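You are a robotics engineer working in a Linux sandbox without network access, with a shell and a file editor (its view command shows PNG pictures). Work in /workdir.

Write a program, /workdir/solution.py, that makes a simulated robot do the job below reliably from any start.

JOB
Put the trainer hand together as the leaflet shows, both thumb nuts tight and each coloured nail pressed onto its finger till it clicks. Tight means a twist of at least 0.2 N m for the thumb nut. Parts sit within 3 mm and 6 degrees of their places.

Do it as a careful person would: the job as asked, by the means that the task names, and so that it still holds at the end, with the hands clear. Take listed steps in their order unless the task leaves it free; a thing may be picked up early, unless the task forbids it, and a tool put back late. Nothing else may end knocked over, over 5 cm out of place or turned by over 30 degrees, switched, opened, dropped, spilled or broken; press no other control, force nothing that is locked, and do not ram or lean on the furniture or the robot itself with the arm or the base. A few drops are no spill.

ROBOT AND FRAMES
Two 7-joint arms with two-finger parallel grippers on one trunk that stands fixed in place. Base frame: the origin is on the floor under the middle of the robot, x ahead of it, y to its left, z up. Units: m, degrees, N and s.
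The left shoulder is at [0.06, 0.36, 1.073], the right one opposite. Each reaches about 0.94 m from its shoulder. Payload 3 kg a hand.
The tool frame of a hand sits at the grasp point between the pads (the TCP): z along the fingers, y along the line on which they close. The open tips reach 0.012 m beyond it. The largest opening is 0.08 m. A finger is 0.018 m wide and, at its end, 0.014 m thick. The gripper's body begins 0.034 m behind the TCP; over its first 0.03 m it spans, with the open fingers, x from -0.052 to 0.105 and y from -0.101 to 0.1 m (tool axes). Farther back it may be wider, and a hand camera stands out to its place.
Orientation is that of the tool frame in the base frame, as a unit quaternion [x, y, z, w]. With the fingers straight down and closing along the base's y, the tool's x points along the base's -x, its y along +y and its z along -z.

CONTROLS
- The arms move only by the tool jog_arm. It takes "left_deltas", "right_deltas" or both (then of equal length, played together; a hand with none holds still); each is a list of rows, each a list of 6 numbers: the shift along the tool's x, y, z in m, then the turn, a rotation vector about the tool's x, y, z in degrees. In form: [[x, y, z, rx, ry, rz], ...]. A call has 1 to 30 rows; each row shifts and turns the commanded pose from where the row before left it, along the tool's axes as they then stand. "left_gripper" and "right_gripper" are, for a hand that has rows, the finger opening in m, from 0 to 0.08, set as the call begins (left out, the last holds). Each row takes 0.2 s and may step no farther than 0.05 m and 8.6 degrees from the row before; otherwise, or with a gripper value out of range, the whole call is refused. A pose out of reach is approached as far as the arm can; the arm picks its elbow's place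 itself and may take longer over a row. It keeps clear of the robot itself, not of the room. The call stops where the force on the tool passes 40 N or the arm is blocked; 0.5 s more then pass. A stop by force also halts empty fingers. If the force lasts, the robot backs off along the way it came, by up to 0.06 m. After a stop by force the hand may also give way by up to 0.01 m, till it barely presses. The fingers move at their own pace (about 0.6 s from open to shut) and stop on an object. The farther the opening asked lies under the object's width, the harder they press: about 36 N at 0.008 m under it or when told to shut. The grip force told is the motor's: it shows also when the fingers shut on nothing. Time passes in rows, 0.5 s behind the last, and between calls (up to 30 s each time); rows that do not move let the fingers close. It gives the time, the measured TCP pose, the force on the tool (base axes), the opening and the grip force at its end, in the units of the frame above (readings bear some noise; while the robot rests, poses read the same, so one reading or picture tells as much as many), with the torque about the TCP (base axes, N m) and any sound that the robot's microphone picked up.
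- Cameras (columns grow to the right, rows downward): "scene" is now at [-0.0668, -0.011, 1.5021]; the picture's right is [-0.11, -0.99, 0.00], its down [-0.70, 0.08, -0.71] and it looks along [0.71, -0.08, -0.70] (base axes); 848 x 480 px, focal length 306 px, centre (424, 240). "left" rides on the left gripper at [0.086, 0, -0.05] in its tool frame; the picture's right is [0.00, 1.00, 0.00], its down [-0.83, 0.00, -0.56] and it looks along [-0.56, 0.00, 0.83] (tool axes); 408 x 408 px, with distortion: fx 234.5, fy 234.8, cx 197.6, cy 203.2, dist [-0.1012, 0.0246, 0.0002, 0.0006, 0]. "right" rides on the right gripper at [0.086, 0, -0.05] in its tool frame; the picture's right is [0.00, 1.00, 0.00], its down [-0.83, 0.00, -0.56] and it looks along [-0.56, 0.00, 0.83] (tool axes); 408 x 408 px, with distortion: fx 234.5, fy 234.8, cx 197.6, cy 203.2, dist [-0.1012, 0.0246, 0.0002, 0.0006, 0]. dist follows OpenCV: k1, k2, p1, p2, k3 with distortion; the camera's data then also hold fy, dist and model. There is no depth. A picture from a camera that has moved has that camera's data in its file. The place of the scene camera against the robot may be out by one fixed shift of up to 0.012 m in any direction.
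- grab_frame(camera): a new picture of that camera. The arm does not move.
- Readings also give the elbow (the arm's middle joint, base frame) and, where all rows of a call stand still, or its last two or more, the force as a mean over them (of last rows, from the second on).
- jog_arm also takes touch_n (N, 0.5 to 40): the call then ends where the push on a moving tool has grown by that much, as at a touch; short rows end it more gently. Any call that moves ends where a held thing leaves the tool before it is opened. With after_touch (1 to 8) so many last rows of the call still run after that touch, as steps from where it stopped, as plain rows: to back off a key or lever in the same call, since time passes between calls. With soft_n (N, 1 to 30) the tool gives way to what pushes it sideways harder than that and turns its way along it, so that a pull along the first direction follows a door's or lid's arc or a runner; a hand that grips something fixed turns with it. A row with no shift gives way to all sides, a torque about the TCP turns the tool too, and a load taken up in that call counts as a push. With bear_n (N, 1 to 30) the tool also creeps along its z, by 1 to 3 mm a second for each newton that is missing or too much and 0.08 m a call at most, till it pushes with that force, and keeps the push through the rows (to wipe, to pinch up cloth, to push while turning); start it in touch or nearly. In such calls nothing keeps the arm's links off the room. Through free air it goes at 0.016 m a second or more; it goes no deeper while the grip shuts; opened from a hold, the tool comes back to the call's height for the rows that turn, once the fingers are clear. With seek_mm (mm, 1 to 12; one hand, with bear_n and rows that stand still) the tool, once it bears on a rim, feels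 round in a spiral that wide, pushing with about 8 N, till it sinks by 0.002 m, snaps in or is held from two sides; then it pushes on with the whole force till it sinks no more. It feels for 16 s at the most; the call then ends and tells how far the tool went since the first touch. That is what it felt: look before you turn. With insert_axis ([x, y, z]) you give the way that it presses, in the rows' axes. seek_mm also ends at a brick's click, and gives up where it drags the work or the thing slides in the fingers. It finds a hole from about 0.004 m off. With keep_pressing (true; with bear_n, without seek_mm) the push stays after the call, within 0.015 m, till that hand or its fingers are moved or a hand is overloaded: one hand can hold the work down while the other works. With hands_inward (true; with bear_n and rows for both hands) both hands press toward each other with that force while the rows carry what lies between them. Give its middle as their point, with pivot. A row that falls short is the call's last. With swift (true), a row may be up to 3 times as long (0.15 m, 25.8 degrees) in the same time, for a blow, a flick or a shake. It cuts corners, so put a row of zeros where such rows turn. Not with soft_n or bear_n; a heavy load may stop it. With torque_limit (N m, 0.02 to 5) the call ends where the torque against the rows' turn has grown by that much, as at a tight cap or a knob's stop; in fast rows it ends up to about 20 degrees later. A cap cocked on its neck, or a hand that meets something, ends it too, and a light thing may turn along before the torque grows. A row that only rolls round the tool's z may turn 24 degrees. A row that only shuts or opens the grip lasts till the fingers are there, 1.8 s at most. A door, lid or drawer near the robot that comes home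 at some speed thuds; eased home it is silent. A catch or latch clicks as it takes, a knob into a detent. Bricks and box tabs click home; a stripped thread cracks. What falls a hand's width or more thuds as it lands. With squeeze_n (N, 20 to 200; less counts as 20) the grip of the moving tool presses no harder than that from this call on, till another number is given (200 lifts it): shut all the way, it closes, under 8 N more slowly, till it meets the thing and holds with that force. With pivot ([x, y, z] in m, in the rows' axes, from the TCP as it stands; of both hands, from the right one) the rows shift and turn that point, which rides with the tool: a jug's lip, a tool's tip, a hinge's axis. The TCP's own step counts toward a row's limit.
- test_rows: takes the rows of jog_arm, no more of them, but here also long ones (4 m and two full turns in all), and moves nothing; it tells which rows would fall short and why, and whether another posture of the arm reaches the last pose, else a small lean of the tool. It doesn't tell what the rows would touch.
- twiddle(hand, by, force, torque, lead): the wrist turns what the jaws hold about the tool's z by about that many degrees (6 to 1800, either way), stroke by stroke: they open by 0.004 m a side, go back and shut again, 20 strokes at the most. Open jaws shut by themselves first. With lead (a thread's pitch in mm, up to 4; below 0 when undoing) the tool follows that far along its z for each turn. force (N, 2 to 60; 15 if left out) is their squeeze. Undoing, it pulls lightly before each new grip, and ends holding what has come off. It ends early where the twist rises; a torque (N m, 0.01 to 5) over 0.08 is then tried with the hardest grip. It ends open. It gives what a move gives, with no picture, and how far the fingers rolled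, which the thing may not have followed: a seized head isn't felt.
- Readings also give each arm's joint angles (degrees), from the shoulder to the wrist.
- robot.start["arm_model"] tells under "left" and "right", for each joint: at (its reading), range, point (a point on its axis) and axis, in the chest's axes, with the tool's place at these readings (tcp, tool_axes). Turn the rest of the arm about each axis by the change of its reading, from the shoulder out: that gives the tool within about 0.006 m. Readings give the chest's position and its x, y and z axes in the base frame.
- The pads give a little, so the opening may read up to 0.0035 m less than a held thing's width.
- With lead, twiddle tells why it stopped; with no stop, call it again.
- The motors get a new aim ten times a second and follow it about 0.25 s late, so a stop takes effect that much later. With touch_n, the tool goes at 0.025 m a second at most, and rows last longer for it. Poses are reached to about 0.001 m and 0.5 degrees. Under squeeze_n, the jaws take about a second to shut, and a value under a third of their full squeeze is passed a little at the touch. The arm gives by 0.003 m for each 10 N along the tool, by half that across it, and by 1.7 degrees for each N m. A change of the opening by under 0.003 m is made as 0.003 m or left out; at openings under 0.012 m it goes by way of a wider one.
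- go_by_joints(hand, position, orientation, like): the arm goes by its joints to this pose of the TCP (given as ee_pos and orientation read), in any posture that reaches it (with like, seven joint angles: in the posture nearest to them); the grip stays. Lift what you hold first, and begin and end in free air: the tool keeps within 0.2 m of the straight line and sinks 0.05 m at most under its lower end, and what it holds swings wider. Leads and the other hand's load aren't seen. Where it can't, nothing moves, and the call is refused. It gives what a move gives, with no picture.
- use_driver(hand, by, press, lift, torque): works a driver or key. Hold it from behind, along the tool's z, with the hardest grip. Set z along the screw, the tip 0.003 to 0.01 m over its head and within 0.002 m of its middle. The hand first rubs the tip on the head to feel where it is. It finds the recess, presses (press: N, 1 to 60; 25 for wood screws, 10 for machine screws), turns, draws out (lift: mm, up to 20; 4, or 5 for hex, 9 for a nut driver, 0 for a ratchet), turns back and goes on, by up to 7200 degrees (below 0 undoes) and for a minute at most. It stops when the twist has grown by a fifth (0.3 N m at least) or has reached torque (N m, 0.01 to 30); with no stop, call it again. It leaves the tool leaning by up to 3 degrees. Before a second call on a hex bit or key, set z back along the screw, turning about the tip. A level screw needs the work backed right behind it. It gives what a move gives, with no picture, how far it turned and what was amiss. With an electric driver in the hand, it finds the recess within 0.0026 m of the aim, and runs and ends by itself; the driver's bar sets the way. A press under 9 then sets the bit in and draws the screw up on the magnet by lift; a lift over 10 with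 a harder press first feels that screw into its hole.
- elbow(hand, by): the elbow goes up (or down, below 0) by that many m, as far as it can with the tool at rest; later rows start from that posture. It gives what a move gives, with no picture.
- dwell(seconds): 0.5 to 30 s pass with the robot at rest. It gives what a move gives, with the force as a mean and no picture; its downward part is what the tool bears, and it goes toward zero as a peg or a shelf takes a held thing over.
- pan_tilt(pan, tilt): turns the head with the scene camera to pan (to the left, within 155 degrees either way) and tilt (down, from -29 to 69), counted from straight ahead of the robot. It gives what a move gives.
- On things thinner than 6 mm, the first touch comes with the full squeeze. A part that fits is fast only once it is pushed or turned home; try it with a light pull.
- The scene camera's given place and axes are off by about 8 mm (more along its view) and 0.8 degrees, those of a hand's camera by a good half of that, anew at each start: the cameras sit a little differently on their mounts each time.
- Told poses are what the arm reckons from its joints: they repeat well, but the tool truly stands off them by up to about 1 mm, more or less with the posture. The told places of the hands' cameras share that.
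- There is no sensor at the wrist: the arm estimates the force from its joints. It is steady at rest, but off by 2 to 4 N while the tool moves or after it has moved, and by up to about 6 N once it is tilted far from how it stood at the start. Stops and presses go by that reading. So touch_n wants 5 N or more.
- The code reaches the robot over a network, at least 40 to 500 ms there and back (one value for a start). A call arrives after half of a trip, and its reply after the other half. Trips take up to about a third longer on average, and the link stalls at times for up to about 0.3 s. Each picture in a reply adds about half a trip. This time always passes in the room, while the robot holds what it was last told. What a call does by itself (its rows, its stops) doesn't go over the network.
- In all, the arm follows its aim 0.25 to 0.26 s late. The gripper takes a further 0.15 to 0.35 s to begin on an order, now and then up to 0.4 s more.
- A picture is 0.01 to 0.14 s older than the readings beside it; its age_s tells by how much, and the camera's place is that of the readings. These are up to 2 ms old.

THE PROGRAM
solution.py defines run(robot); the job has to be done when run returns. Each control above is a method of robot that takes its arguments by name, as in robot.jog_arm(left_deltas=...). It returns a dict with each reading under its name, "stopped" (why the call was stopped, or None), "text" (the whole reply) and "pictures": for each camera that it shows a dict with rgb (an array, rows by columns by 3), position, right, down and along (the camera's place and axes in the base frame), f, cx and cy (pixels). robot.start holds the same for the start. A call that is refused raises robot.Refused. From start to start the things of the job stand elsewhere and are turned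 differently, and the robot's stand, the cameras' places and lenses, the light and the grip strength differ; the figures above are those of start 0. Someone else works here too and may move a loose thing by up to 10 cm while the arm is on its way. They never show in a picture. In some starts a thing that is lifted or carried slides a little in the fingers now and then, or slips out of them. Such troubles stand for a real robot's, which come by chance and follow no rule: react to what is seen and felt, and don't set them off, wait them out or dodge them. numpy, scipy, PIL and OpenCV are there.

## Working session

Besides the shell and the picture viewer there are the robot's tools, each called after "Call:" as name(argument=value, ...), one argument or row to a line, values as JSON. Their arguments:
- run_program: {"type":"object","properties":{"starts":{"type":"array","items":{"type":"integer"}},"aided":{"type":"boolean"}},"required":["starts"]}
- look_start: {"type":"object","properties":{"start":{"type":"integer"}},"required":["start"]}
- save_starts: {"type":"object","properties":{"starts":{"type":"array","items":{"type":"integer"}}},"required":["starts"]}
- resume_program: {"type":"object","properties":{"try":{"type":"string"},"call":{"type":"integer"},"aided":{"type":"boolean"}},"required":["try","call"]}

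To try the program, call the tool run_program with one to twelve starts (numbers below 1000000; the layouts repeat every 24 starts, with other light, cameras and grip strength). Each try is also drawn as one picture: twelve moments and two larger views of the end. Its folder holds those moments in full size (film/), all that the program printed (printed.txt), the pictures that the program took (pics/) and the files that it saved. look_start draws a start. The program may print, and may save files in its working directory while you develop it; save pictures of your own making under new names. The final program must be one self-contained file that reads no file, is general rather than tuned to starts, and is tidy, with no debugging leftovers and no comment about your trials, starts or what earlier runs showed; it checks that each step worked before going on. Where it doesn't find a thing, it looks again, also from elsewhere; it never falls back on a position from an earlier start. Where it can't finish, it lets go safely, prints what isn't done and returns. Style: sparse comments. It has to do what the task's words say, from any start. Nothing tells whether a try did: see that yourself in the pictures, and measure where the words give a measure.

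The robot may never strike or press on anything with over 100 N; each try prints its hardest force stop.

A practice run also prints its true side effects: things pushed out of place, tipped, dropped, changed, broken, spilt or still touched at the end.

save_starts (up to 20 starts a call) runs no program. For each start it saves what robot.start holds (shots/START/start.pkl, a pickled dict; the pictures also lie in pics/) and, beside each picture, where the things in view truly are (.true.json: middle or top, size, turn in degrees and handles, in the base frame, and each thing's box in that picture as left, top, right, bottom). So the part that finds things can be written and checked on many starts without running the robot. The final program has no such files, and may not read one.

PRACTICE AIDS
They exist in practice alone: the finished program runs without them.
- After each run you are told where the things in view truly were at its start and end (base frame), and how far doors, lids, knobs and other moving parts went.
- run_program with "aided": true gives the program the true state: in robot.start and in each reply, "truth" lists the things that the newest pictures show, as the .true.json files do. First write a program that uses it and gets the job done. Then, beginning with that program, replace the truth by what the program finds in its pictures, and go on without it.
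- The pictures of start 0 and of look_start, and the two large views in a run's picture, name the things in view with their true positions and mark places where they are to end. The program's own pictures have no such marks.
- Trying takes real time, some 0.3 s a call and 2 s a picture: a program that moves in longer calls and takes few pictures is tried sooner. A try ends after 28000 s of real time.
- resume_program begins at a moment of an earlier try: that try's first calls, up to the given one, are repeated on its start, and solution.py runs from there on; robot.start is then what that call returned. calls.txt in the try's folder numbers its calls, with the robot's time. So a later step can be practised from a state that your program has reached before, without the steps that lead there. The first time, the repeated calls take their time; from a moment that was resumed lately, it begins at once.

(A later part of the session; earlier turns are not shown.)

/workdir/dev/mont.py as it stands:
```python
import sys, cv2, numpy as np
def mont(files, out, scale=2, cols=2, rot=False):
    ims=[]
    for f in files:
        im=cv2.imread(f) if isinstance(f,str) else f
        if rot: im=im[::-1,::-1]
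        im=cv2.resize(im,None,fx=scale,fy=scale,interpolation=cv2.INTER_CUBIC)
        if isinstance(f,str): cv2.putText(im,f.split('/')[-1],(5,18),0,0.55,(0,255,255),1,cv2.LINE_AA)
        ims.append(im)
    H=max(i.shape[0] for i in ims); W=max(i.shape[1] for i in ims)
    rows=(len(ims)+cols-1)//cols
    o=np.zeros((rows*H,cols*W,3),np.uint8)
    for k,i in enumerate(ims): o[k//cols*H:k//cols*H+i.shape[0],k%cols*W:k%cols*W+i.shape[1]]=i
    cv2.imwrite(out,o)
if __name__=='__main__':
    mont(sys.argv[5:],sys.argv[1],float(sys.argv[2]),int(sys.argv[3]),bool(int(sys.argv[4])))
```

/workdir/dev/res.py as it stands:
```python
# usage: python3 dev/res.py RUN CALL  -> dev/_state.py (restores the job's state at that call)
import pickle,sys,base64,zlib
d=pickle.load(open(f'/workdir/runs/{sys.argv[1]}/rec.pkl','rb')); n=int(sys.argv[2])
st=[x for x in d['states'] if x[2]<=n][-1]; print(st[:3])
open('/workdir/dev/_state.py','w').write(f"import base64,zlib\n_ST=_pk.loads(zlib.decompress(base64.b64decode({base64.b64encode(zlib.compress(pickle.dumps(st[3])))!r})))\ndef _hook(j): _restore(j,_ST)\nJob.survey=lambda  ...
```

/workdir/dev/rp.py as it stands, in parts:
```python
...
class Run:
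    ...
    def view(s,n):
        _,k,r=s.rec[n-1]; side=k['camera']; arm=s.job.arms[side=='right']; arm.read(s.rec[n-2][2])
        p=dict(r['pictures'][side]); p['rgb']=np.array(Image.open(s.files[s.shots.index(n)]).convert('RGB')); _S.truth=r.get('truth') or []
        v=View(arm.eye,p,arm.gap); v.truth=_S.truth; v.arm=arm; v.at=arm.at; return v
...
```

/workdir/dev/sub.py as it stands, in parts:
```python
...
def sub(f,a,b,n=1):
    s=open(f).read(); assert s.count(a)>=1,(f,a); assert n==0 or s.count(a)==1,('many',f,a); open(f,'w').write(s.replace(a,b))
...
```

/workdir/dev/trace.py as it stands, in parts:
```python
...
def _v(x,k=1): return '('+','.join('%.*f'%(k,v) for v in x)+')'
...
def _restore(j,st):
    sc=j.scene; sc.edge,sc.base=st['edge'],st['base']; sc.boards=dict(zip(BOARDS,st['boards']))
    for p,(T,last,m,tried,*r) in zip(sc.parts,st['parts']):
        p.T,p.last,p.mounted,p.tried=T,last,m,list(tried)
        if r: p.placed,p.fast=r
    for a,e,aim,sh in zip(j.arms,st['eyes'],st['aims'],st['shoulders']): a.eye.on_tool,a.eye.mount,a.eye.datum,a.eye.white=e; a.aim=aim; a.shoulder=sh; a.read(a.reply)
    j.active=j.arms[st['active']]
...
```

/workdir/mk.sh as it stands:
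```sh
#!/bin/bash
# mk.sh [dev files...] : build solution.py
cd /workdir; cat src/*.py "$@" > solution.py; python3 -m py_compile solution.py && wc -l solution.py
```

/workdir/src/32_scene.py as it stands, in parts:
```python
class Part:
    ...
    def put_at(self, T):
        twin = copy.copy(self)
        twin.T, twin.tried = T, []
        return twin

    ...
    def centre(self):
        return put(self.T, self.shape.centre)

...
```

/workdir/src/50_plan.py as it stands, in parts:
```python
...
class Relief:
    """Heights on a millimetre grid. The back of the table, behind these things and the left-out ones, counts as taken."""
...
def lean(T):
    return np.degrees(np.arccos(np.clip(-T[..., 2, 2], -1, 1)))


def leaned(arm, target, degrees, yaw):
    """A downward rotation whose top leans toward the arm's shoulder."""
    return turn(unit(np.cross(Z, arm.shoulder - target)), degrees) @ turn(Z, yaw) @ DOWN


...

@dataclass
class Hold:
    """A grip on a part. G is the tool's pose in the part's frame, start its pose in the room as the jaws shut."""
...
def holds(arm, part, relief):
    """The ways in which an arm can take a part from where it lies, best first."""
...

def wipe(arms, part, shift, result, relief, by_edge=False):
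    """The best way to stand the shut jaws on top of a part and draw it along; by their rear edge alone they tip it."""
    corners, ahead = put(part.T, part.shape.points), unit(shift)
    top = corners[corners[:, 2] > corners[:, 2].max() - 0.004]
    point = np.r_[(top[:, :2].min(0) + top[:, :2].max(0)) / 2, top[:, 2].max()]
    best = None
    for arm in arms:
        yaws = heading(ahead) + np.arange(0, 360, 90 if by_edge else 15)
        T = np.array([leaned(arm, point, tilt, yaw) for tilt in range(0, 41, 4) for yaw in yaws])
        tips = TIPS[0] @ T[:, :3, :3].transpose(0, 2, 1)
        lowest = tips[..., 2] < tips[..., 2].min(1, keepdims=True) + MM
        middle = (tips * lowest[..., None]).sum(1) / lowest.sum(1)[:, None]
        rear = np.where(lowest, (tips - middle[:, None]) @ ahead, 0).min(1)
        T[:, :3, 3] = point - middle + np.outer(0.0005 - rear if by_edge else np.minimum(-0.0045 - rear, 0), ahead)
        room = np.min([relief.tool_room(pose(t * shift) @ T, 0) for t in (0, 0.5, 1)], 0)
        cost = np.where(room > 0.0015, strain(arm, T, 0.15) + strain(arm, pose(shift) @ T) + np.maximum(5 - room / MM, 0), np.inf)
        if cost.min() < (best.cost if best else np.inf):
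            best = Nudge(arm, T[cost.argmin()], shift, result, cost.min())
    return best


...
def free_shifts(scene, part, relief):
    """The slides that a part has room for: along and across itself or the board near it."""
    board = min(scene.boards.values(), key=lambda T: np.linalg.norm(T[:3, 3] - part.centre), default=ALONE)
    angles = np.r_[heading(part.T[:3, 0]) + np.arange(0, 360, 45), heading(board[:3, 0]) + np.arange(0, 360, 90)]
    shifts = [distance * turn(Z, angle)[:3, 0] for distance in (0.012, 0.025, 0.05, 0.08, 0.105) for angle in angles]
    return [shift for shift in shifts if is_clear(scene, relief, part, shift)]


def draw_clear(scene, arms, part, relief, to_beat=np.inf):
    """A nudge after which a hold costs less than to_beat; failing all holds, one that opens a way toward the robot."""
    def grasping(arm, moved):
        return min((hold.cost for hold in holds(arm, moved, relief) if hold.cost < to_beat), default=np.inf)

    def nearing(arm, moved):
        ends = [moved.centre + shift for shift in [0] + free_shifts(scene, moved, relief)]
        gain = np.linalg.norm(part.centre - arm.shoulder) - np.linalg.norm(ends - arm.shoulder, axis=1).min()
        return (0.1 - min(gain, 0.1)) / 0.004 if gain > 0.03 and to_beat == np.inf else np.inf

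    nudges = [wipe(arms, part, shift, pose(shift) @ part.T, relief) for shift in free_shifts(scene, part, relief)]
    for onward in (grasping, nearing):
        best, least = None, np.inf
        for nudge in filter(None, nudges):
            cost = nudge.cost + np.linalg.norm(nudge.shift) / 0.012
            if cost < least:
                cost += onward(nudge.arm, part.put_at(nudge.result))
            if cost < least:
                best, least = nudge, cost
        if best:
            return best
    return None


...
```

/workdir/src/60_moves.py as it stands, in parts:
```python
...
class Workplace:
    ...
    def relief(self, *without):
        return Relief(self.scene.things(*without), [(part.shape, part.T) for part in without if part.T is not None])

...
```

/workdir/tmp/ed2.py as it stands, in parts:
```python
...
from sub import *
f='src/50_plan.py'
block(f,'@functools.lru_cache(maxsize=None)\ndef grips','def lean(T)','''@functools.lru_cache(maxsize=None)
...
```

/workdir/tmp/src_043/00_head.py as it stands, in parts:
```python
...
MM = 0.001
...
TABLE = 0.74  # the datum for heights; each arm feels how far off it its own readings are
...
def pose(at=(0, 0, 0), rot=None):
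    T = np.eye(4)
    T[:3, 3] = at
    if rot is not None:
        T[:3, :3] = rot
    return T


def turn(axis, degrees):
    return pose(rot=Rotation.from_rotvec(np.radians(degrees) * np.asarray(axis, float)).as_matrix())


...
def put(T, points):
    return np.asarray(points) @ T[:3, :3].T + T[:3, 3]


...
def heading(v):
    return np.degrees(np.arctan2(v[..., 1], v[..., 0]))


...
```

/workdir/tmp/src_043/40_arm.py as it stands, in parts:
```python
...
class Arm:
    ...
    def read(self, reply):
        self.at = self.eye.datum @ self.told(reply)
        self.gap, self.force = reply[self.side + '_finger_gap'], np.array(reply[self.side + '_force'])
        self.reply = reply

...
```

View /workdir/tmp/a.png

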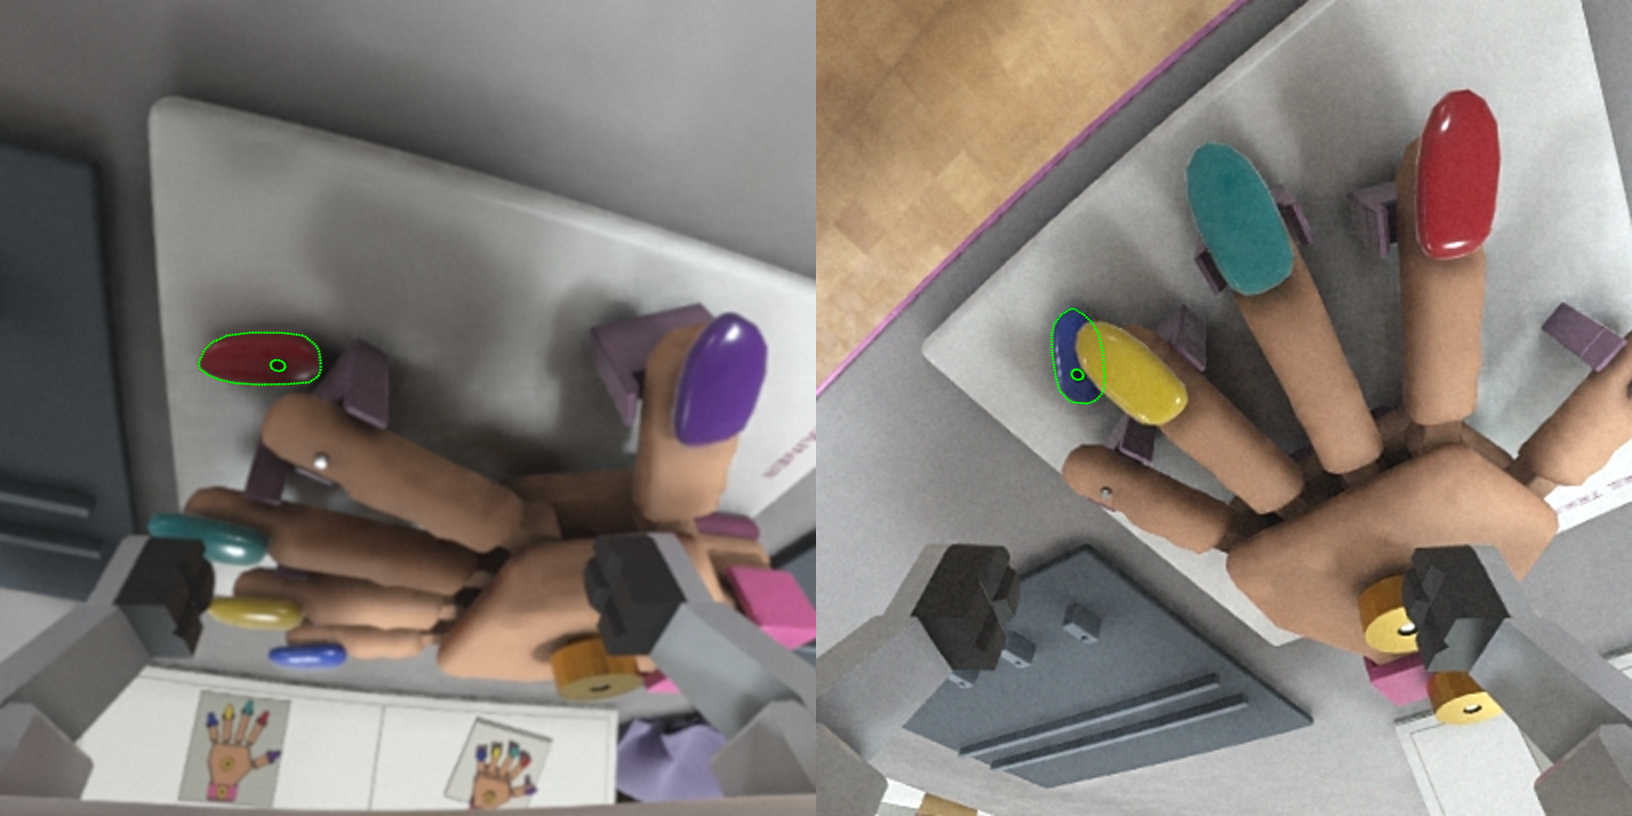

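```bash
cd /workdir && cat src/30_search.py src/10_shapes.py; cat > dev/t32.py <<'EOF'
exec(open('/workdir/dev/rp.py').read())
for name,part in (('043_start19','red nail'),('043_start9','blue nail')):
    R=Run(name); st=[s for s in R.states if s[0]=='bring' and s[1]==part][-1]; _restore(R.job,st[3]); p=R.part(part); sc=R.job.scene
    v=R.view([s for s in R.shots if s<=st[2]][-1])
    print([ (t['name'],t['centre'],t['tilt'],t['yaw'],t.get('size')) for t in v.truth if part.split()[0] in t['name']], p.centre, heading(sc.base[:3,0]), sc.base[:3,3])
EOF
python3 dev/t32.py; grep -n "inspect red" runs/043_start19/trace.txt | tail -5;  grep -n "inspect blue" runs/043_start9/trace.txt | tail -5
```

```text
# ---------------------------------------------------------------- finding things

CELL = 2 * MM
XS, YS = np.arange(0.46, 0.98, CELL), np.arange(-0.68, 0.68, CELL)
ALONE = np.eye(4)
CLOSE = (5, 3.5, 2.5, 1.8, 1.3)  # mm within which edges are sought, round by round


def white_of(view):
    """The colour cast, taken from the commonest colour on the table top."""
    image, seen = view.plan(view.raw.astype(np.float32), np.arange(0.6, 0.9, 0.004), np.arange(-0.3, 0.3, 0.004), TABLE)
    q = np.log(image[seen] + 5)
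    q -= q[:, 1:2]
    mode = np.median(q, 0)
    for radius in (0.15, 0.08, 0.05, 0.04):
        mode = np.median(q[np.linalg.norm(q - mode, axis=1) < radius], 0)
    return np.exp(mode).astype(np.float32)


def front_edge(views):
    """The table's near edge as a line x = a * y + b: where the grey top gives way to the floor."""
    points = []
    for view in views:
        image, seen = view.plan(view.rgb, XS, YS, TABLE)
        q = np.log(cv2.blur(image, (5, 1)) + 5)
        beyond = seen & (np.hypot(q[..., 0] - q[..., 1], q[..., 2] - q[..., 1]) > 0.22)
        top = ndimage.minimum_filter1d(seen & ~beyond, 9, 0, origin=-4)
        rows, columns = np.nonzero(beyond[:-1] & top[1:] & (XS[:-1, None] < 0.66))
        points.append(np.c_[XS[rows + 1], YS[columns]])
    x, y = np.vstack(points).T
    lines = [(a, b) for a in np.arange(-0.16, 0.161, 0.01) for b in np.arange(0.47, 0.66, 0.002)]
    a, b = max(lines, key=lambda line: (np.abs(line[0] * y + line[1] - x) < 0.003).sum())
    near = np.abs(a * y + b - x) < 0.005
    return np.polyfit(y[near], x[near], 1) if near.sum() > 60 else None


def signs(view, colour, known):
    """1 where the view shows the colour, -1 where it doesn't, 0 where known things of such a colour are."""
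    taken = view.cover([(shape.pieces, T) for shape, T in known if look_alike(shape.colour, colour)])
    return (2 * view.shows(colour) - 1) * (1 - cv2.dilate(taken, np.ones((3, 3), np.uint8))) * view.open


def stamp(things, size):
    image = np.zeros((2 * size + 1, 2 * size + 1), np.uint8)
    for shape, T in things:
        for solid in shape.pieces:
            ring = np.round((put(T, solid.corners)[:, 1::-1] / CELL + size) * 8).astype(np.int32)
            cv2.fillConvexPoly(image, cv2.convexHull(ring), 1, shift=3)
    return image


def hunt(members, views, heights, known, count, where, yaws=range(0, 360, 10), margin=4):
    """The likeliest level poses for a set of shapes, matched on plan views at some heights of its origin."""
    middle = members[0][0].centre * (1, 1, 0)
    size = int(max(np.abs(put(T, s.points) - middle).max() for s, T in members) * 1.42 / CELL) + margin + 1
    scores = np.zeros((len(heights), len(yaws), len(XS), len(YS)), np.float32)
    colours = {shape.colour for shape, _ in members}
    for colour in colours:
        alike = [(shape, T) for shape, T in members if shape.colour == colour]
        level = np.mean([put(T, shape.centre)[2] for shape, T in alike])
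        maps, kernels = [signs(view, colour, known) for view in views], []
        for yaw in yaws:
            inside = stamp([(shape, turn(Z, yaw) @ pose(-middle) @ T) for shape, T in alike], size)
            ring = cv2.dilate(inside, np.ones((2 * margin + 1,) * 2, np.uint8)) - cv2.dilate(inside, np.ones((3, 3), np.uint8))
            kernels.append((inside / inside.sum() - 0.6 * ring / ring.sum()).astype(np.float32))
        for k, z in enumerate(heights):
            plans = [view.plan(image, XS, YS, z + level) for view, image in zip(views, maps)]
            shown = sum((1 + image) * seen for image, seen in plans) / np.maximum(2 * sum(seen for _, seen in plans), 2)
            for j, kernel in enumerate(kernels):
                scores[k, j] += cv2.filter2D(shown.astype(np.float32), -1, kernel) / len(colours)
    scores *= where
    found = []
    for _ in range(count):
        k, j, row, column = np.unravel_index(scores.argmax(), scores.shape)
        if scores[k, j, row, column] < 0.08:
            break
        found.append(pose((XS[row], YS[column], heights[k])) @ turn(Z, yaws[j]) @ pose(-middle))
        similar = np.abs(wrap(2.0 * (np.array(yaws) - yaws[j]))) < 70
        scores[:, similar, max(row - 9, 0):row + 10, max(column - 9, 0):column + 10] = 0
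    return found


def level_sigmas(T, mm, degrees, tilt):
    return sigmas(mm, tilt + (degrees - tilt) * np.abs(T[2, :3]))


def judge(shape, T, views, others, reaches):
    """A fit with a merit by which rival shapes and poses can be compared; area is the colour it explains, in mm2."""
    fit = Fit([(shape, ALONE)], T, views, level_sigmas(T, 10, 20, 12), reaches, others)
    fit.area = 0
    for view in views:
        pixel = put(inv(view.camera) @ fit.T, shape.centre)[2] / view.focal[0] / MM
        fit.area += (signs(view, shape.colour, others) * view.cover([(shape.pieces, fit.T)])).sum() * pixel ** 2 / len(views)
    fit.merit = fit.score + 0.2 * fit.holes + 0.3 * np.log(max(fit.area, 1) / 100) + 0.04 * (fit.T[2, 2] > 0.7)
    return fit


def examine(shape, centre, yaw, views, others, reaches):
    """The best fit of a part near a place, over the ways in which it can lie."""
    poses = [pose(centre) @ turn(Z, yaw + flip) @ turn(X, rest) @ pose(-shape.centre)
             for rest in shape.rests for flip in ((0, 90, 180, 270) if shape is NUT else (0, 180))
             if not (flip and len(shape.spins) > 1 and rest % 180 == 0)]
    return max((judge(shape, T, views, others, reaches) for T in poses), key=lambda fit: fit.merit)


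def nearest_views(views, point, count=3):
    views = [view for view in views if view.sees(point[None])[0]]
    return sorted(views, key=lambda view: np.linalg.norm(view.camera[:3, 3] - point))[:count]

# ---------------------------------------------------------------- shapes (unions of convex pieces, sizes in mm)

def circle(r, at=(0, 0), n=24):
    a = np.arange(n) * 2 * np.pi / n
    return np.c_[at[0] + r * np.cos(a), at[1] + r * np.sin(a)]


def oblong(x0, x1, y0, y1):
    return np.array([[x0, y0], [x1, y0], [x1, y1], [x0, y1]], float)


def prism(outline, z0, z1, corner=0.0, bevel=0.0):
    """A convex counter-clockwise outline, extruded, with rounded corners and bevelled edges."""
    outline = np.asarray(outline, float)
    rings = []
    steps = [(bevel, 0), (0.3 * bevel, 0.3 * bevel), (0, bevel)] if bevel else [(0, 0)]
    for inset, rise in steps:
        ring = outline
        if corner:
            ring = []
            for a, b, c in zip(np.roll(outline, 1, 0), outline, np.roll(outline, -1, 0)):
                m, n = (unit(np.array([e[1], -e[0]])) for e in (b - a, c - b))
                centre = b - corner * (m + n) / (1 + m @ n)
                ring += [centre + (corner - inset) * unit(m + (n - m) * t) for t in np.linspace(0, 1, 5)]
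        rings += [np.c_[ring, np.full(len(ring), z)] for z in (z0 + rise, z1 - rise)]
    return np.vstack(rings)


def box(x0, x1, y0, y1, z0, z1):
    return prism(oblong(x0, x1, y0, y1), z0, z1)


class Solid:
    """A convex piece, as corners and as half-spaces."""

    def __init__(self, corners):
        self.corners = np.asarray(corners) * MM
        planes = np.unique(ConvexHull(self.corners).equations.round(6), axis=0)
        self.normals, self.offsets = planes[:, :3], -planes[:, 3]
        self.centre = (self.corners.min(0) + self.corners.max(0)) / 2
        self.radius = np.linalg.norm(self.corners - self.centre, axis=1).max()

    def pierce(self, origins, directions, grown=0.0):
        """Where rays enter and leave; they miss where the first lies behind the second."""
        room = self.offsets + grown - origins @ self.normals.T
        rate = np.atleast_2d(directions) @ self.normals.T
        rate = np.where(np.abs(rate) < 1e-9, 1e-9, rate)
        t = room / rate
        return np.where(rate < 0, t, -np.inf).max(1), np.where(rate > 0, t, np.inf).min(1)


class Shape:
    """pieces show the part's colour, extras don't.

    holes are (x, y, z, radius, facing), with a negative radius for the rim of a coloured face. pinches are
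    (x, y, z, closing direction, width, cost); rough ones only serve to move the part. rests are the turns
    about x in which it can lie, spins those about z that leave it the same.
    """

    def __init__(self, colour, pieces, holes=(), extras=(), pinches=(), rough=(), rests=(0, 180), spins=(0,)):
        self.colour, self.pinches, self.rough, self.rests, self.spins = colour, list(pinches), list(rough), rests, spins
        self.pieces = [Solid(p) for p in pieces]
        self.extras = [Solid(p) for p in extras]
        self.solids = self.pieces + self.extras
        self.holes = [(np.array(h[:3]) * MM, h[3] * MM, h[4]) for h in holes]
        self.points = np.vstack([p.corners for p in self.pieces])
        self.corners = np.vstack([p.corners for p in self.solids])
        self.centre = (self.points.min(0) + self.points.max(0)) / 2
        self.radius = np.linalg.norm(self.corners - self.centre, axis=1).max()
[('red trainer nail', [0.684, -0.122, 0.757], 179, -159.0, [0.016, 0.03, 0.006])] [ 0.68393973 -0.12230214  0.75750339] 6.264776755713768 [ 0.73014857 -0.0025947   0.74      ]
[] [ 0.59879497 -0.02086848  0.75769791] -88.4060703298482 [0.70610884 0.02452109 0.74      ]
275:1182  1738  inspect red nail True score0.92 n117 area324 err(0.6,-0.3,-0.2) yaw0.3 tilt 2/0 at(700,-400,763) gap0.31
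285:1202  1761  inspect red nail True err(0.3,-0.8,1.8) yaw-176.8 tilt 7/179 seat(14.2,-28.2,7.3,39.0) rel(14.1,2.1,-28.2)(-7.3,1.8,39.1) TRUE(20.8,8.7,-30.4) y-144 t179
325:1433  1998  inspect red nail True score0.75 n161 area254 err(-0.1,-0.2,0.4) yaw178.7 tilt 177/179 seat(13.4,-24.5,177.4,34.7) rel(13.0,2.6,-24.5)(170.1,53.0,3.0) TRUE(20.8,8.7,-30.4) y-144 t179
341:1454  2016  inspect red nail True score0.77 n163 area250 err(-0.1,-0.2,0.4) yaw178.8 tilt 177/179 seat(13.0,-24.4,176.7,34.7) rel(12.7,2.2,-24.4)(169.5,52.9,3.5) TRUE(20.8,8.7,-30.4) y-144 t179
262: 901  1526  inspect blue nail True err(-0.2,-0.1,0.5) yaw-0.5 tilt 3/0 seat(0.8,2.0,2.7,2.7) rel(-0.8,0.1,2.0)(-2.7,-0.2,-0.6) TRUE(-0.1,0.2,1.6) y0 t0
263: 967  1599  inspect blue nail True score0.82 n160 area267 err(-0.5,-1.0,0.4) yaw-178.2 tilt 177/179 at(598,-22,757) gap0.15
266: 973  1605  inspect blue nail True score0.81 n160 area266 err(-0.6,-1.2,0.5) yaw-178.1 tilt 176/179 at(598,-22,758) gap0.15
380:1740  2496  inspect blue nail True score0.73 n133 area123 err(0.1,-0.2,-0.1) yaw-179.0 tilt 177/179 at(599,-21,757) gap0.12
396:1762  2517  inspect blue nail True score0.69 n135 area90  at(599,-21,758) gap-0.04
```

```bash
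cd /workdir && cat > dev/t32.py <<'EOF'
exec(open('/workdir/dev/rp.py').read())
ims=[]
for name,part in (('043_start19','red nail'),('043_start9','blue nail')):
    R=Run(name); st=[s for s in R.states if s[0]=='bring' and s[1]==part][-1]; _restore(R.job,st[3]); p=R.part(part); j=R.job; sc=j.scene
    rel=j.relief(p); sh=free_shifts(sc,p,rel); print(len(sh),[ _v(s/MM,0) for s in sh][:30])
    print([wipe(j.arms,p,s,p.T,rel) is not None for s in sh], [len(holds(a,p,rel)) for a in j.arms])
    for s in sh: print(_v(s/MM,0),[len(holds(a,p.put_at(pose(s)@p.T),rel)) for a in j.arms],end='; ')
    H=j.relief().layers[0]; c=((p.centre[:2]-Relief.ORIGIN)/MM).astype(int)
    w=H[c[0]-70:c[0]+70,c[1]-70:c[1]+70][::-1,::-1]
    ims.append(cv2.resize(cv2.applyColorMap(np.clip((w-TABLE)/.06*255,0,255).astype(np.uint8),cv2.COLORMAP_JET),None,fx=4,fy=4,interpolation=0))
cv2.imwrite('tmp/a.png',np.hstack(ims))
EOF
python3 dev/t32.py
```

```text
33 ['(4,-11,0)', '(11,-5,0)', '(11,4,0)', '(-11,5,0)', '(-11,-4,0)', '(-5,-11,0)', '(1,-12,0)', '(12,1,0)', '(-12,-1,0)', '(8,-24,0)', '(23,-11,0)', '(-23,11,0)', '(-24,-8,0)', '(-11,-23,0)', '(1,-25,0)', '(-25,-1,0)', '(17,-47,0)', '(-45,21,0)', '(-47,-17,0)', '(-21,-45,0)', '(3,-50,0)', '(-50,-3,0)', '(27,-75,0)', '(-72,34,0)', '(-75,-27,0)', '(-34,-72,0)', '(5,-80,0)', '(-80,-5,0)', '(36,-99,0)', '(-95,45,0)']
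[False, False, False, False, False, False, False, False, False, False, False, False, False, False, False, False, False, False, False, False, False, False, False, False, False, False, False, False, False, False, False, False, False] [0, 0]
(4,-11,0) [0, 0]; (11,-5,0) [0, 0]; (11,4,0) [0, 0]; (-11,5,0) [0, 0]; (-11,-4,0) [0, 0]; (-5,-11,0) [2, 6]; (1,-12,0) [0, 0]; (12,1,0) [0, 0]; (-12,-1,0) [0, 0]; (8,-24,0) [0, 43]; (23,-11,0) [0, 0]; (-23,11,0) [28, 29]; (-24,-8,0) [22, 39]; (-11,-23,0) [21, 125]; (1,-25,0) [1, 82]; (-25,-1,0) [22, 29]; (17,-47,0) [7, 576]; (-45,21,0) [67, 102]; (-47,-17,0) [178, 365]; (-21,-45,0) [55, 587]; (3,-50,0) [28, 562]; (-50,-3,0) [176, 348]; (27,-75,0) [0, 191]; (-72,34,0) [386, 557]; (-75,-27,0) [678, 1197]; (-34,-72,0) [302, 1316]; (5,-80,0) [9, 364]; (-80,-5,0) [760, 1287]; (36,-99,0) [0, 674]; (-95,45,0) [827, 1257]; (-99,-36,0) [860, 1499]; (-45,-95,0) [324, 1492]; (6,-105,0) [0, 478]; 7 ['(-10,7,0)', '(-12,-2,0)', '(-7,-10,0)', '(-12,0,0)', '(-15,-20,0)', '(-1,-80,0)', '(-2,-105,0)']
[False, False, False, False, False, False, False] [0, 0]
(-10,7,0) [0, 0]; (-12,-2,0) [0, 0]; (-7,-10,0) [16, 8]; (-12,0,0) [0, 0]; (-15,-20,0) [75, 58]; (-1,-80,0) [1307, 1448]; (-2,-105,0) [1347, 1497]; 
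```

View /workdir/tmp/a.png

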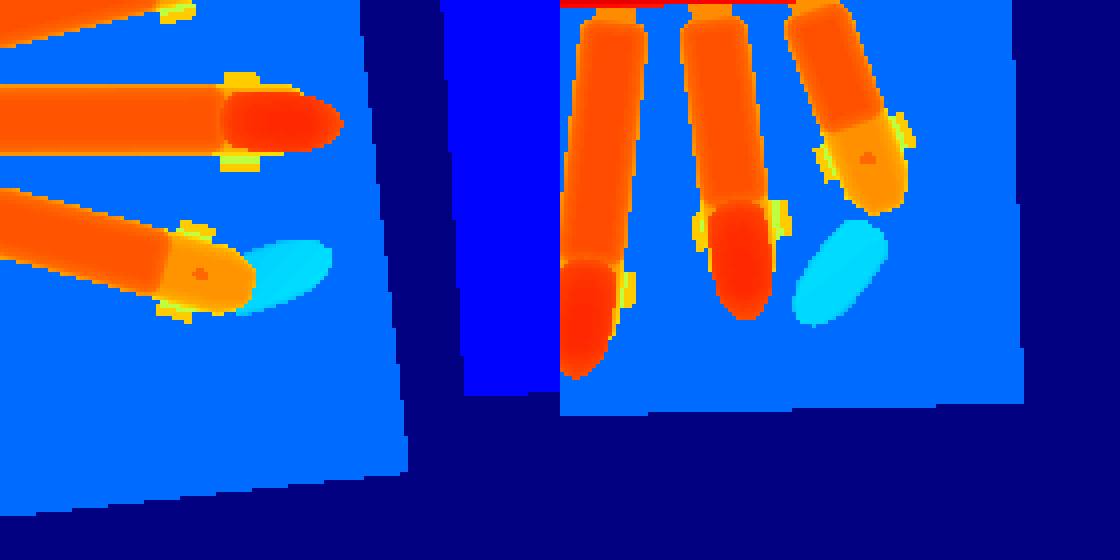

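```bash
cd /workdir && cat > tmp/e1.py <<'EOF'
exec(open('dev/sub.py').read())
f='src/50_plan.py'
sub(f,'''def wipe(arms, part, shift, result, relief, by_edge=False):
    """The best way to stand the shut jaws on top of a part and draw it along; by their rear edge alone they tip it."""
''','''def wipe(arms, part, shift, result, relief, by_edge=False, aside=(0, 0)):
    """The best way to stand the shut jaws on top of a part and draw it along; by their rear edge alone they tip it."""
''')
sub(f,'''    best = None
    for arm in arms:
        yaws = heading(ahead) + np.arange(0, 360, 90 if by_edge else 15)
        T = np.array([leaned(arm, point, tilt, yaw) for tilt in range(0, 41, 4) for yaw in yaws])
''','''    point += put(turn(Z, heading(part.T[:3, 0])), (*aside, 0)) * MM
    tilts = range(0, 5 if aside[1] or abs(aside[0]) > 6 else 41, 4)
    yaws = heading(ahead) + np.arange(0, 360, 90 if by_edge else 15)
    best = None
    for arm in arms:
        T = np.array([leaned(arm, point, tilt, yaw) for tilt in tilts for yaw in yaws])
''')
sub(f,'''    nudges = [wipe(arms, part, shift, pose(shift) @ part.T, relief) for shift in free_shifts(scene, part, relief)]
    for onward in (grasping, nearing):
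        best, least = None, np.inf
        for nudge in filter(None, nudges):
''','''    def most_central(shift):
        return next(filter(None, (wipe(arms, part, shift, pose(shift) @ part.T, relief, aside=aside) for aside in stands)), None)

    stands = [aside for aside in STANDS if wipe(arms, part, np.zeros(3), part.T, relief, aside=aside)]
    nudges = [most_central(shift) for shift in free_shifts(scene, part, relief)]
    for onward in (grasping, nearing):
        best, least = None, np.inf
        for nudge in filter(None, nudges):
''')
sub(f,'''@dataclass
class Nudge:''','''# Where the jaws may stand on a part, in mm along and across it from its middle.
STANDS = sorted(itertools.product((0, 6, -6, 12, -12), (0, 5, -5)), key=np.linalg.norm)


@dataclass
class Nudge:''')
EOF
python3 tmp/e1.py; cat src/00_head.py | sed -n 14,86p; cat > dev/t32.py <<'EOF'
exec(open('/workdir/dev/rp.py').read())
for name,part in (('043_start19','red nail'),('043_start9','blue nail')):
    R=Run(name); st=[s for s in R.states if s[0]=='bring' and s[1]==part][-1]; _restore(R.job,st[3]); p=R.part(part); j=R.job; sc=j.scene
    rel=j.relief(p); t=time.time(); print([a for a in STANDS if wipe(j.arms,p,np.zeros(3),p.T,rel,aside=a)]); n=draw_clear(sc,j.arms,p,rel); print(time.time()-t, n and (n.arm.side,_v(n.shift/MM),lean(n.start),n.cost,_v((n.start[:3,3]-p.centre)/MM)))
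EOF
python3 dev/t32.py
```

```text
MM = 0.001
X, Y, Z = np.eye(3)
TABLE = 0.74  # the datum for heights; each arm feels how far off it its own readings are


# ---------------------------------------------------------------- poses

def pose(at=(0, 0, 0), rot=None):
    T = np.eye(4)
    T[:3, 3] = at
    if rot is not None:
        T[:3, :3] = rot
    return T


def turn(axis, degrees):
    return pose(rot=Rotation.from_rotvec(np.radians(degrees) * np.asarray(axis, float)).as_matrix())


def inv(T):
    return pose(-T[:3, :3].T @ T[:3, 3], T[:3, :3].T)


def put(T, points):
    return np.asarray(points) @ T[:3, :3].T + T[:3, 3]


def exp(d):
    return pose(d[:3], Rotation.from_rotvec(d[3:]).as_matrix())


def log(T):
    return np.r_[T[:3, 3], Rotation.from_matrix(T[:3, :3]).as_rotvec()]


def apart(A, B):
    """Distance in m and angle in degrees between two poses."""
    d = log(inv(A) @ B)
    return np.linalg.norm(d[:3]), np.degrees(np.linalg.norm(d[3:]))


def unit(v):
    return v / max(np.linalg.norm(v), 1e-12)


def heading(v):
    return np.degrees(np.arctan2(v[..., 1], v[..., 0]))


def wrap(degrees):
    return (degrees + 180) % 360 - 180


def raised(T, dz):
    return pose((0, 0, dz)) @ T


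def flat(x, y, z, yaw=0):
    """A level pose, given in mm and degrees."""
    return pose(np.array([x, y, z]) * MM) @ turn(Z, yaw)


def levelled(T, z):
    return pose((*T[:2, 3], z)) @ turn(Z, heading(T[:3, 0]))


def about(point, T):
    return pose(point) @ T @ pose(-np.asarray(point))


def sigmas(mm, degrees):
    return np.r_[np.ones(3) * np.asarray(mm) * MM, np.radians(np.ones(3) * np.asarray(degrees))]

[(6, 0), (6, -5), (12, 0), (12, -5)]
5.5894317626953125 ('right', '(2.9,-49.9,0.0)', np.float64(0.0), np.float64(0.40068178688903966), '(1.3,-5.3,15.7)')
[(0, 5), (6, 0), (6, 5), (12, 5)]
1.6624736785888672 ('right', '(-15.2,-19.8,0.0)', np.float64(0.0), np.float64(1.5567665764053082), '(-4.1,2.8,15.4)')
```

```bash
cd /workdir && python3 dev/res.py 043_start19 1454 && ./mk.sh dev/trace.py dev/_state.py
```

```text
('inspect', 'purple nail', 1454)
2196 solution.py
```

Call:
resume_program(
  try="043_start19",
  call=1454,
  aided=true,
)

```text
start 19: the program ran to its end; ended at 2769 s after 724 calls; force stops 0; side effects: none; picture: runs/044_start19/film.png
truly, at the start (base frame, m): trainer hand base middle [0.778, -0.013, 0.777], turned 6.0 degrees; hand cushion middle [0.83, 0.168, 0.76], turned -90.0 degrees; trainer palm middle [0.828, 0.257, 0.766], turned -90.0 degrees; trainer hand back middle [0.828, 0.358, 0.76], turned -90.0 degrees; wrist cuff middle [0.619, 0.17, 0.75], turned -94.0 degrees; trainer thumb middle [0.805, -0.344, 0.762], turned -87.0 degrees; trainer medium finger middle [0.797, -0.195, 0.763], turned -87.0 degrees; trainer long finger middle [0.626, -0.396, 0.747], turned -1.0 degrees; trainer medium finger middle [0.837, -0.402, 0.761], turned 97.0 degrees; trainer short finger middle [0.848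, -0.25, 0.759], turned -58.0 degrees; thumb nut middle [0.687, 0.42, 0.747], turned 122.0 degrees; thumb nut middle [0.729, 0.164, 0.755], turned 75.0 degrees; purple trainer nail middle [0.694, -0.301, 0.763], turned -87.0 degrees; red trainer nail middle [0.7, -0.4, 0.763], turned -87.0 degrees; teal trainer nail middle [0.688, -0.201, 0.763], turned -87.0 degrees; yellow trainer nail middle [0.691, -0.251, 0.763], turned -87.0 degrees
truly, at the end (base frame, m): trainer hand base middle [0.721, -0.035, 0.777], turned 6.0 degrees; hand cushion middle [0.728, 0.017, 0.759], turned 6.0 degrees; trainer palm middle [0.723, 0.014, 0.775], turned 6.0 degrees; trainer hand back middle [0.723, 0.014, 0.791], turned 6.0 degrees; wrist cuff middle [0.724, 0.053, 0.791], turned 6.0 degrees; trainer thumb middle [0.659, -0.021, 0.781], turned -54.0 degrees; trainer medium finger middle [0.691, -0.073, 0.781], turned -14.0 degrees; trainer long finger middle [0.721, -0.08, 0.781], turned 0.0 degrees; trainer medium finger middle [0.752, -0.07, 0.781], turned 14.0 degrees; trainer short finger middle [0.779, -0.057, 0.781], turned 29.0 degrees; thumb nut middle [0.723, 0.054, 0.808], turned 91.0 degrees; thumb nut middle [0.729, -0.002, 0.803], turned 35.0 degrees; purple trainer nail middle [0.636, -0.038, 0.788], turned -54.0 degrees; red trainer nail middle [0.681, -0.112, 0.788], turned 166.0 degrees; teal trainer nail middle [0.721, -0.123, 0.788], turned -2.0 degrees; yellow trainer nail middle [0.761, -0.106, 0.788], turned 13.0 degrees
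truly, parts that move: pink mailer right front ear turns from 90 (shut) to 0 (open) degrees: -0 at the start, -0 to -0 on the way, -0 at the end
Not done: red nail
sim 2769 s, cpu 58 s, calls 721
```

```bash
cd /workdir; ls runs | tail -2; grep -v "track_base\|track_host" runs/044_start19/trace.txt | cut -c1-210 | head -90
```

```text
043_start9
044_start19
   4  2020  inspect thumb True score0.82 n148 area4 err(1.0,0.7,-0.1) yaw-0.0 tilt 8/0 seat(1.2,0.4,8.4,0.7)
   8  2023  inspect little finger True score0.84 n165 area419 err(1.7,0.1,0.4) yaw0.8 tilt 18/0 seat(2.5,1.2,17.9,2.5)
  12  2026  inspect middle finger True score0.89 n244 area725 err(1.3,-0.8,0.5) yaw0.5 tilt 4/0 seat(0.4,0.6,3.8,1.2)
  16  2030  inspect index finger True score0.81 n286 area1171 err(1.1,-0.5,-0.7) yaw0.5 tilt 3/0 seat(2.0,-0.7,3.1,0.6)
  20  2032  inspect ring finger True score0.85 n198 area579 err(1.4,-0.8,-0.1) yaw0.8 tilt 3/0 seat(1.7,0.8,2.7,2.1)
  20  2032 mount purple nail
  24  2035  inspect purple nail True err(0.3,0.4,0.3) yaw-0.9 tilt 2/0 seat(1.0,0.8,1.7,0.8) rel(-1.0,-0.1,0.8)(-1.7,0.2,-0.8) TRUE(-1.3,0.2,0.6) y0 t0 fast
  24  2035 mount red nail
  29  2040  inspect red nail True score0.75 n162 area254 err(-0.1,-0.1,0.2) yaw178.5 tilt 178/179 seat(13.6,-25.0,177.5,35.0) rel(13.1,2.8,-25.0)(170.9,52.9,3.5) TRUE(20.8,8.7,-30.4) y-144 t179
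  29  2040   nudge red nail r shift(3,-50,0) lean0 c2.0
  32  2052    ~ jog_arm {'touch_n': 5} row 8 (right hand): touch  F (-0,2,0) z32.8 gap0.0 []
  39  2062  inspect red nail True score0.81 n144 area246 err(0.9,1.0,0.2) yaw-175.8 tilt 128/127 at(689,-154,752) gap0.24
  39  2062   pick red nail l G(-17,1,-3) lean15/120 open4 room0.8 c16.9
  45  2071    grasp look score0.73 n62 corr(0.0,0.3,0.0)
  48  2075    grasp gap13.7 F(2,-0,3)
  49  2077   put_down red nail l G(-17,1,-4) lean15/120 open4 room0.8 c16.9
  54  2084   put_down at(610,-200,754)
  59  2092  inspect red nail True score0.88 n120 area337 err(0.9,0.1,1.7) yaw-179.3 tilt 6/179 at(598,-196,745) gap0.01
  59  2092   pick red nail r G(2,0,14) lean6/0 open7 room0.7 c8.0
  63  2099    grasp look score0.80 n149 corr(0.1,0.0,-0.0)
  66  2102    grasp gap14.7 F(0,2,-1)
  67  2104   place lift6.3 lean0 play6 c8.1
  72  2110     look_in_hand score0.71/0.73/0.74 n32 moved(0.0,0.2,-0.0)(0.1,-0.3,0.1) err(0.2,0.3,1.8) yaw-179.8 tilt 0/174
  73  2111    poise off(0.3,-0.0,0.6) miss(9.8,1.0)
  79  2117  inspect red nail True err(0.5,-0.2,1.2) yaw-179.9 tilt 16/165 seat(2.0,3.4,15.7,1.4) rel(0.8,1.3,3.4)(-2.7,15.4,1.0) TRUE(11.3,2.2,0.6) y-179 t165
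  79  2117   pick red nail r G(2,0,12) lean16/0 open12 room4.4 c2.9
  83  2121    grasp look score0.81 n152 corr(0.2,-0.1,-0.0)
  86  2125    grasp gap14.8 F(-1,2,-0)
  87  2126   place lift6.3 lean0 play6 c2.9
  92  2131     look_in_hand score0.63/0.62/0.65 n30 moved(-0.1,0.0,0.1)(0.1,-0.5,-0.0) err(1.5,0.7,1.9) yaw-178.6 tilt 0/176
  94  2133    poise off(0.3,0.1,-0.0) miss(10.1,-0.5)
 100  2139  inspect red nail True err(0.2,0.1,1.3) yaw-179.5 tilt 15/165 seat(3.2,3.3,15.1,1.6) rel(2.2,-1.8,3.3)(-0.6,15.1,1.1) TRUE(12.1,-0.7,0.6) y-179 t165
 100  2139   pick red nail r G(2,0,12) lean15/0 open12 room3.7 c1.6
 104  2143    grasp look score0.79 n154 corr(0.1,-0.3,-0.0)
 107  2148    grasp gap14.8 F(-0,2,1)
 108  2149   place lift6.3 lean0 play6 c1.7
 113  2152     look_in_hand score0.46/0.48/0.51 n30 moved(0.0,0.1,-0.0)(0.1,-0.5,0.1) err(0.4,0.5,1.6) yaw179.7 tilt 1/180
 114  2154    poise off(-0.2,-0.1,-0.0) miss(9.8,0.2)
 120  2159  inspect red nail True err(0.5,-0.5,0.5) yaw-179.6 tilt 16/165 seat(1.6,3.4,15.8,1.4) rel(0.9,-0.7,3.4)(-0.2,15.8,0.9) TRUE(10.9,-0.0,1.6) y-179 t165
 120  2159   pick red nail r G(2,0,12) lean16/0 open12 room5.2 c1.7
 124  2165    grasp look score0.81 n153 corr(0.0,-0.2,-0.0)
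 127  2169    grasp gap14.8 F(-0,2,0)
 128  2170   place lift6.3 lean0 play6 c1.7
 133  2174     look_in_hand score0.53/0.51/0.58 n30 moved(-0.1,0.0,0.1)(0.1,-0.4,-0.1) err(0.8,0.7,1.1) yaw-178.6 tilt 0/179
 137  2178    poise off(-0.0,-0.4,0.2) miss(10.7,0.2)
 143  2183  inspect red nail True err(0.1,-0.4,1.4) yaw-179.2 tilt 16/165 seat(2.0,3.3,15.9,1.7) rel(1.4,0.3,3.3)(-0.7,15.8,-1.6) TRUE(11.6,1.0,0.6) y178 t165
 143  2183   pick red nail r G(2,0,12) lean16/0 open12 room6.0 c1.7
 147  2188    grasp look score0.82 n153 corr(0.2,-0.2,-0.0)
 150  2192    grasp gap14.8 F(0,2,0)
 151  2193   place lift6.3 lean0 play6 c1.7
 156  2197     look_in_hand score0.51/0.54/0.59 n30 moved(0.1,0.0,-0.1)(0.0,-1.1,-0.0) err(0.4,0.5,1.3) yaw-178.5 tilt 1/179
 158  2199    poise off(0.2,-0.0,-0.3) miss(9.8,0.4)
 164  2204  inspect red nail True err(0.7,0.3,0.7) yaw-179.6 tilt 16/165 seat(1.4,3.7,16.1,1.0) rel(0.8,-0.2,3.7)(0.0,16.1,-1.0) TRUE(11.8,0.1,1.6) y179 t165
 164  2204   pick red nail r G(2,0,12) lean16/0 open12 room6.4 c1.7
 168  2209    grasp look score0.81 n154 corr(0.2,-0.2,-0.0)
 171  2213    grasp gap14.8 F(-0,1,1)
 172  2214   place lift6.3 lean0 play6 c1.7
 177  2219     look_in_hand score0.63/0.62/0.65 n29 moved(-0.1,0.0,0.1)(0.0,-0.1,-0.0) err(0.3,0.8,1.6) yaw-179.6 tilt 0/179
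 183  2225    poise off(-0.3,-0.5,0.2) miss(10.6,0.4)
 189  2231  inspect red nail True err(-0.1,0.4,2.2) yaw-179.1 tilt 16/165 seat(1.9,4.0,15.7,0.2) rel(1.1,-0.9,4.0)(-0.4,15.7,-0.2) TRUE(11.8,0.1,0.6) y179 t165
 189  2231   pick red nail r G(2,0,12) lean16/0 open12 room5.5 c1.7
 193  2235    grasp look score0.82 n155 corr(0.4,-0.5,-0.0)
 196  2239    grasp gap14.8 F(1,1,-0)
 197  2240   place lift6.3 lean0 play6 c1.7
 202  2244     look_in_hand score0.62/0.62/0.65 n30 moved(-0.0,0.0,0.1)(0.0,-0.2,-0.1) err(0.3,0.2,1.2) yaw-179.0 tilt 0/179
 206  2248    poise off(0.4,0.2,0.2) miss(9.3,0.7)
 212  2253  inspect red nail True err(0.6,-0.2,1.4) yaw-179.6 tilt 16/164 seat(1.7,4.1,15.5,0.3) rel(0.7,-1.2,4.1)(-1.0,15.5,0.3) TRUE(11.1,-1.0,1.6) y-180 t164
 212  2253   pick red nail r G(2,0,12) lean16/0 open12 room4.2 c1.7
 216  2258    grasp look score0.82 n154 corr(0.7,-0.6,-0.0)
 219  2262    grasp gap14.8 F(0,1,0)
 220  2263   place lift6.3 lean0 play6 c1.7
 225  2267     look_in_hand score0.63/0.63/0.67 n30 moved(0.1,0.0,-0.1)(-0.0,-0.3,0.0) err(0.7,0.1,2.2) yaw-178.9 tilt 0/179
 226  2269    poise off(0.0,0.0,-0.7) miss(9.6,-0.2)
 232  2274  inspect purple nail True err(0.1,0.5,0.6) yaw-1.1 tilt 2/0 seat(0.8,1.1,1.9,1.0) rel(-0.8,-0.2,1.1)(-1.9,0.2,-1.0) TRUE(-1.3,0.2,0.6) y0 t0 fast
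 240  2280  inspect blue nail True  seat(1.2,1.1,0.8,2.9) rel(-1.1,-0.6,1.1)(0.4,0.7,0.7)
 244  2283  inspect teal nail True err(0.7,-0.5,0.8) yaw-0.3 tilt 1/0 seat(1.3,1.2,1.5,2.6) rel(-1.1,-0.5,1.1)(-1.2,-0.9,-2.6) TRUE(-0.8,0.2,0.6) y-2 t0 fast
 248  2287  inspect yellow nail True err(1.0,0.8,-0.2) yaw1.1 tilt 2/0 seat(1.0,0.6,1.9,1.2) rel(-1.0,-0.2,0.6)(-0.7,1.8,0.0) TRUE(0.3,0.1,0.6) y-1 t0 fast
 248  2287 mount red nail
 252  2290  inspect red nail True err(0.5,-0.3,1.2) yaw-179.1 tilt 16/164 seat(1.5,4.0,15.7,1.3) rel(0.8,-0.4,4.0)(-0.9,15.7,-1.1) TRUE(10.9,-0.2,1.6) y178 t164
 252  2290   pick red nail r G(2,0,12) lean16/0 open12 room6.0 c1.7
 256  2295    grasp look score0.81 n153 corr(0.3,-0.3,-0.0)
 259  2299    grasp gap14.8 F(0,2,-1)
 260  2300   place lift6.3 lean0 play6 c1.7
 265  2304     look_in_hand score0.48/0.52/0.65 n29 moved(-0.2,-0.0,0.2)(-0.0,-1.0,0.0) err(0.7,0.4,1.2) yaw-179.8 tilt 1/179
 269  2308    poise off(0.0,-0.5,-0.0) miss(10.2,0.1)
 275  2313  inspect red nail True err(0.0,0.6,0.7) yaw-179.3 tilt 16/165 seat(1.2,3.6,16.4,0.6) rel(0.6,0.3,3.6)(0.7,16.4,-0.7) TRUE(11.6,1.1,1.6) y179 t165
 275  2313   pick red nail r G(2,0,12) lean16/0 open12 room5.9 c1.7
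 279  2317    grasp look score0.83 n154 corr(0.4,-0.4,0.0)
 282  2322    grasp gap14.8 F(2,3,1)
 283  2323   place lift6.3 lean0 play6 c1.8
```

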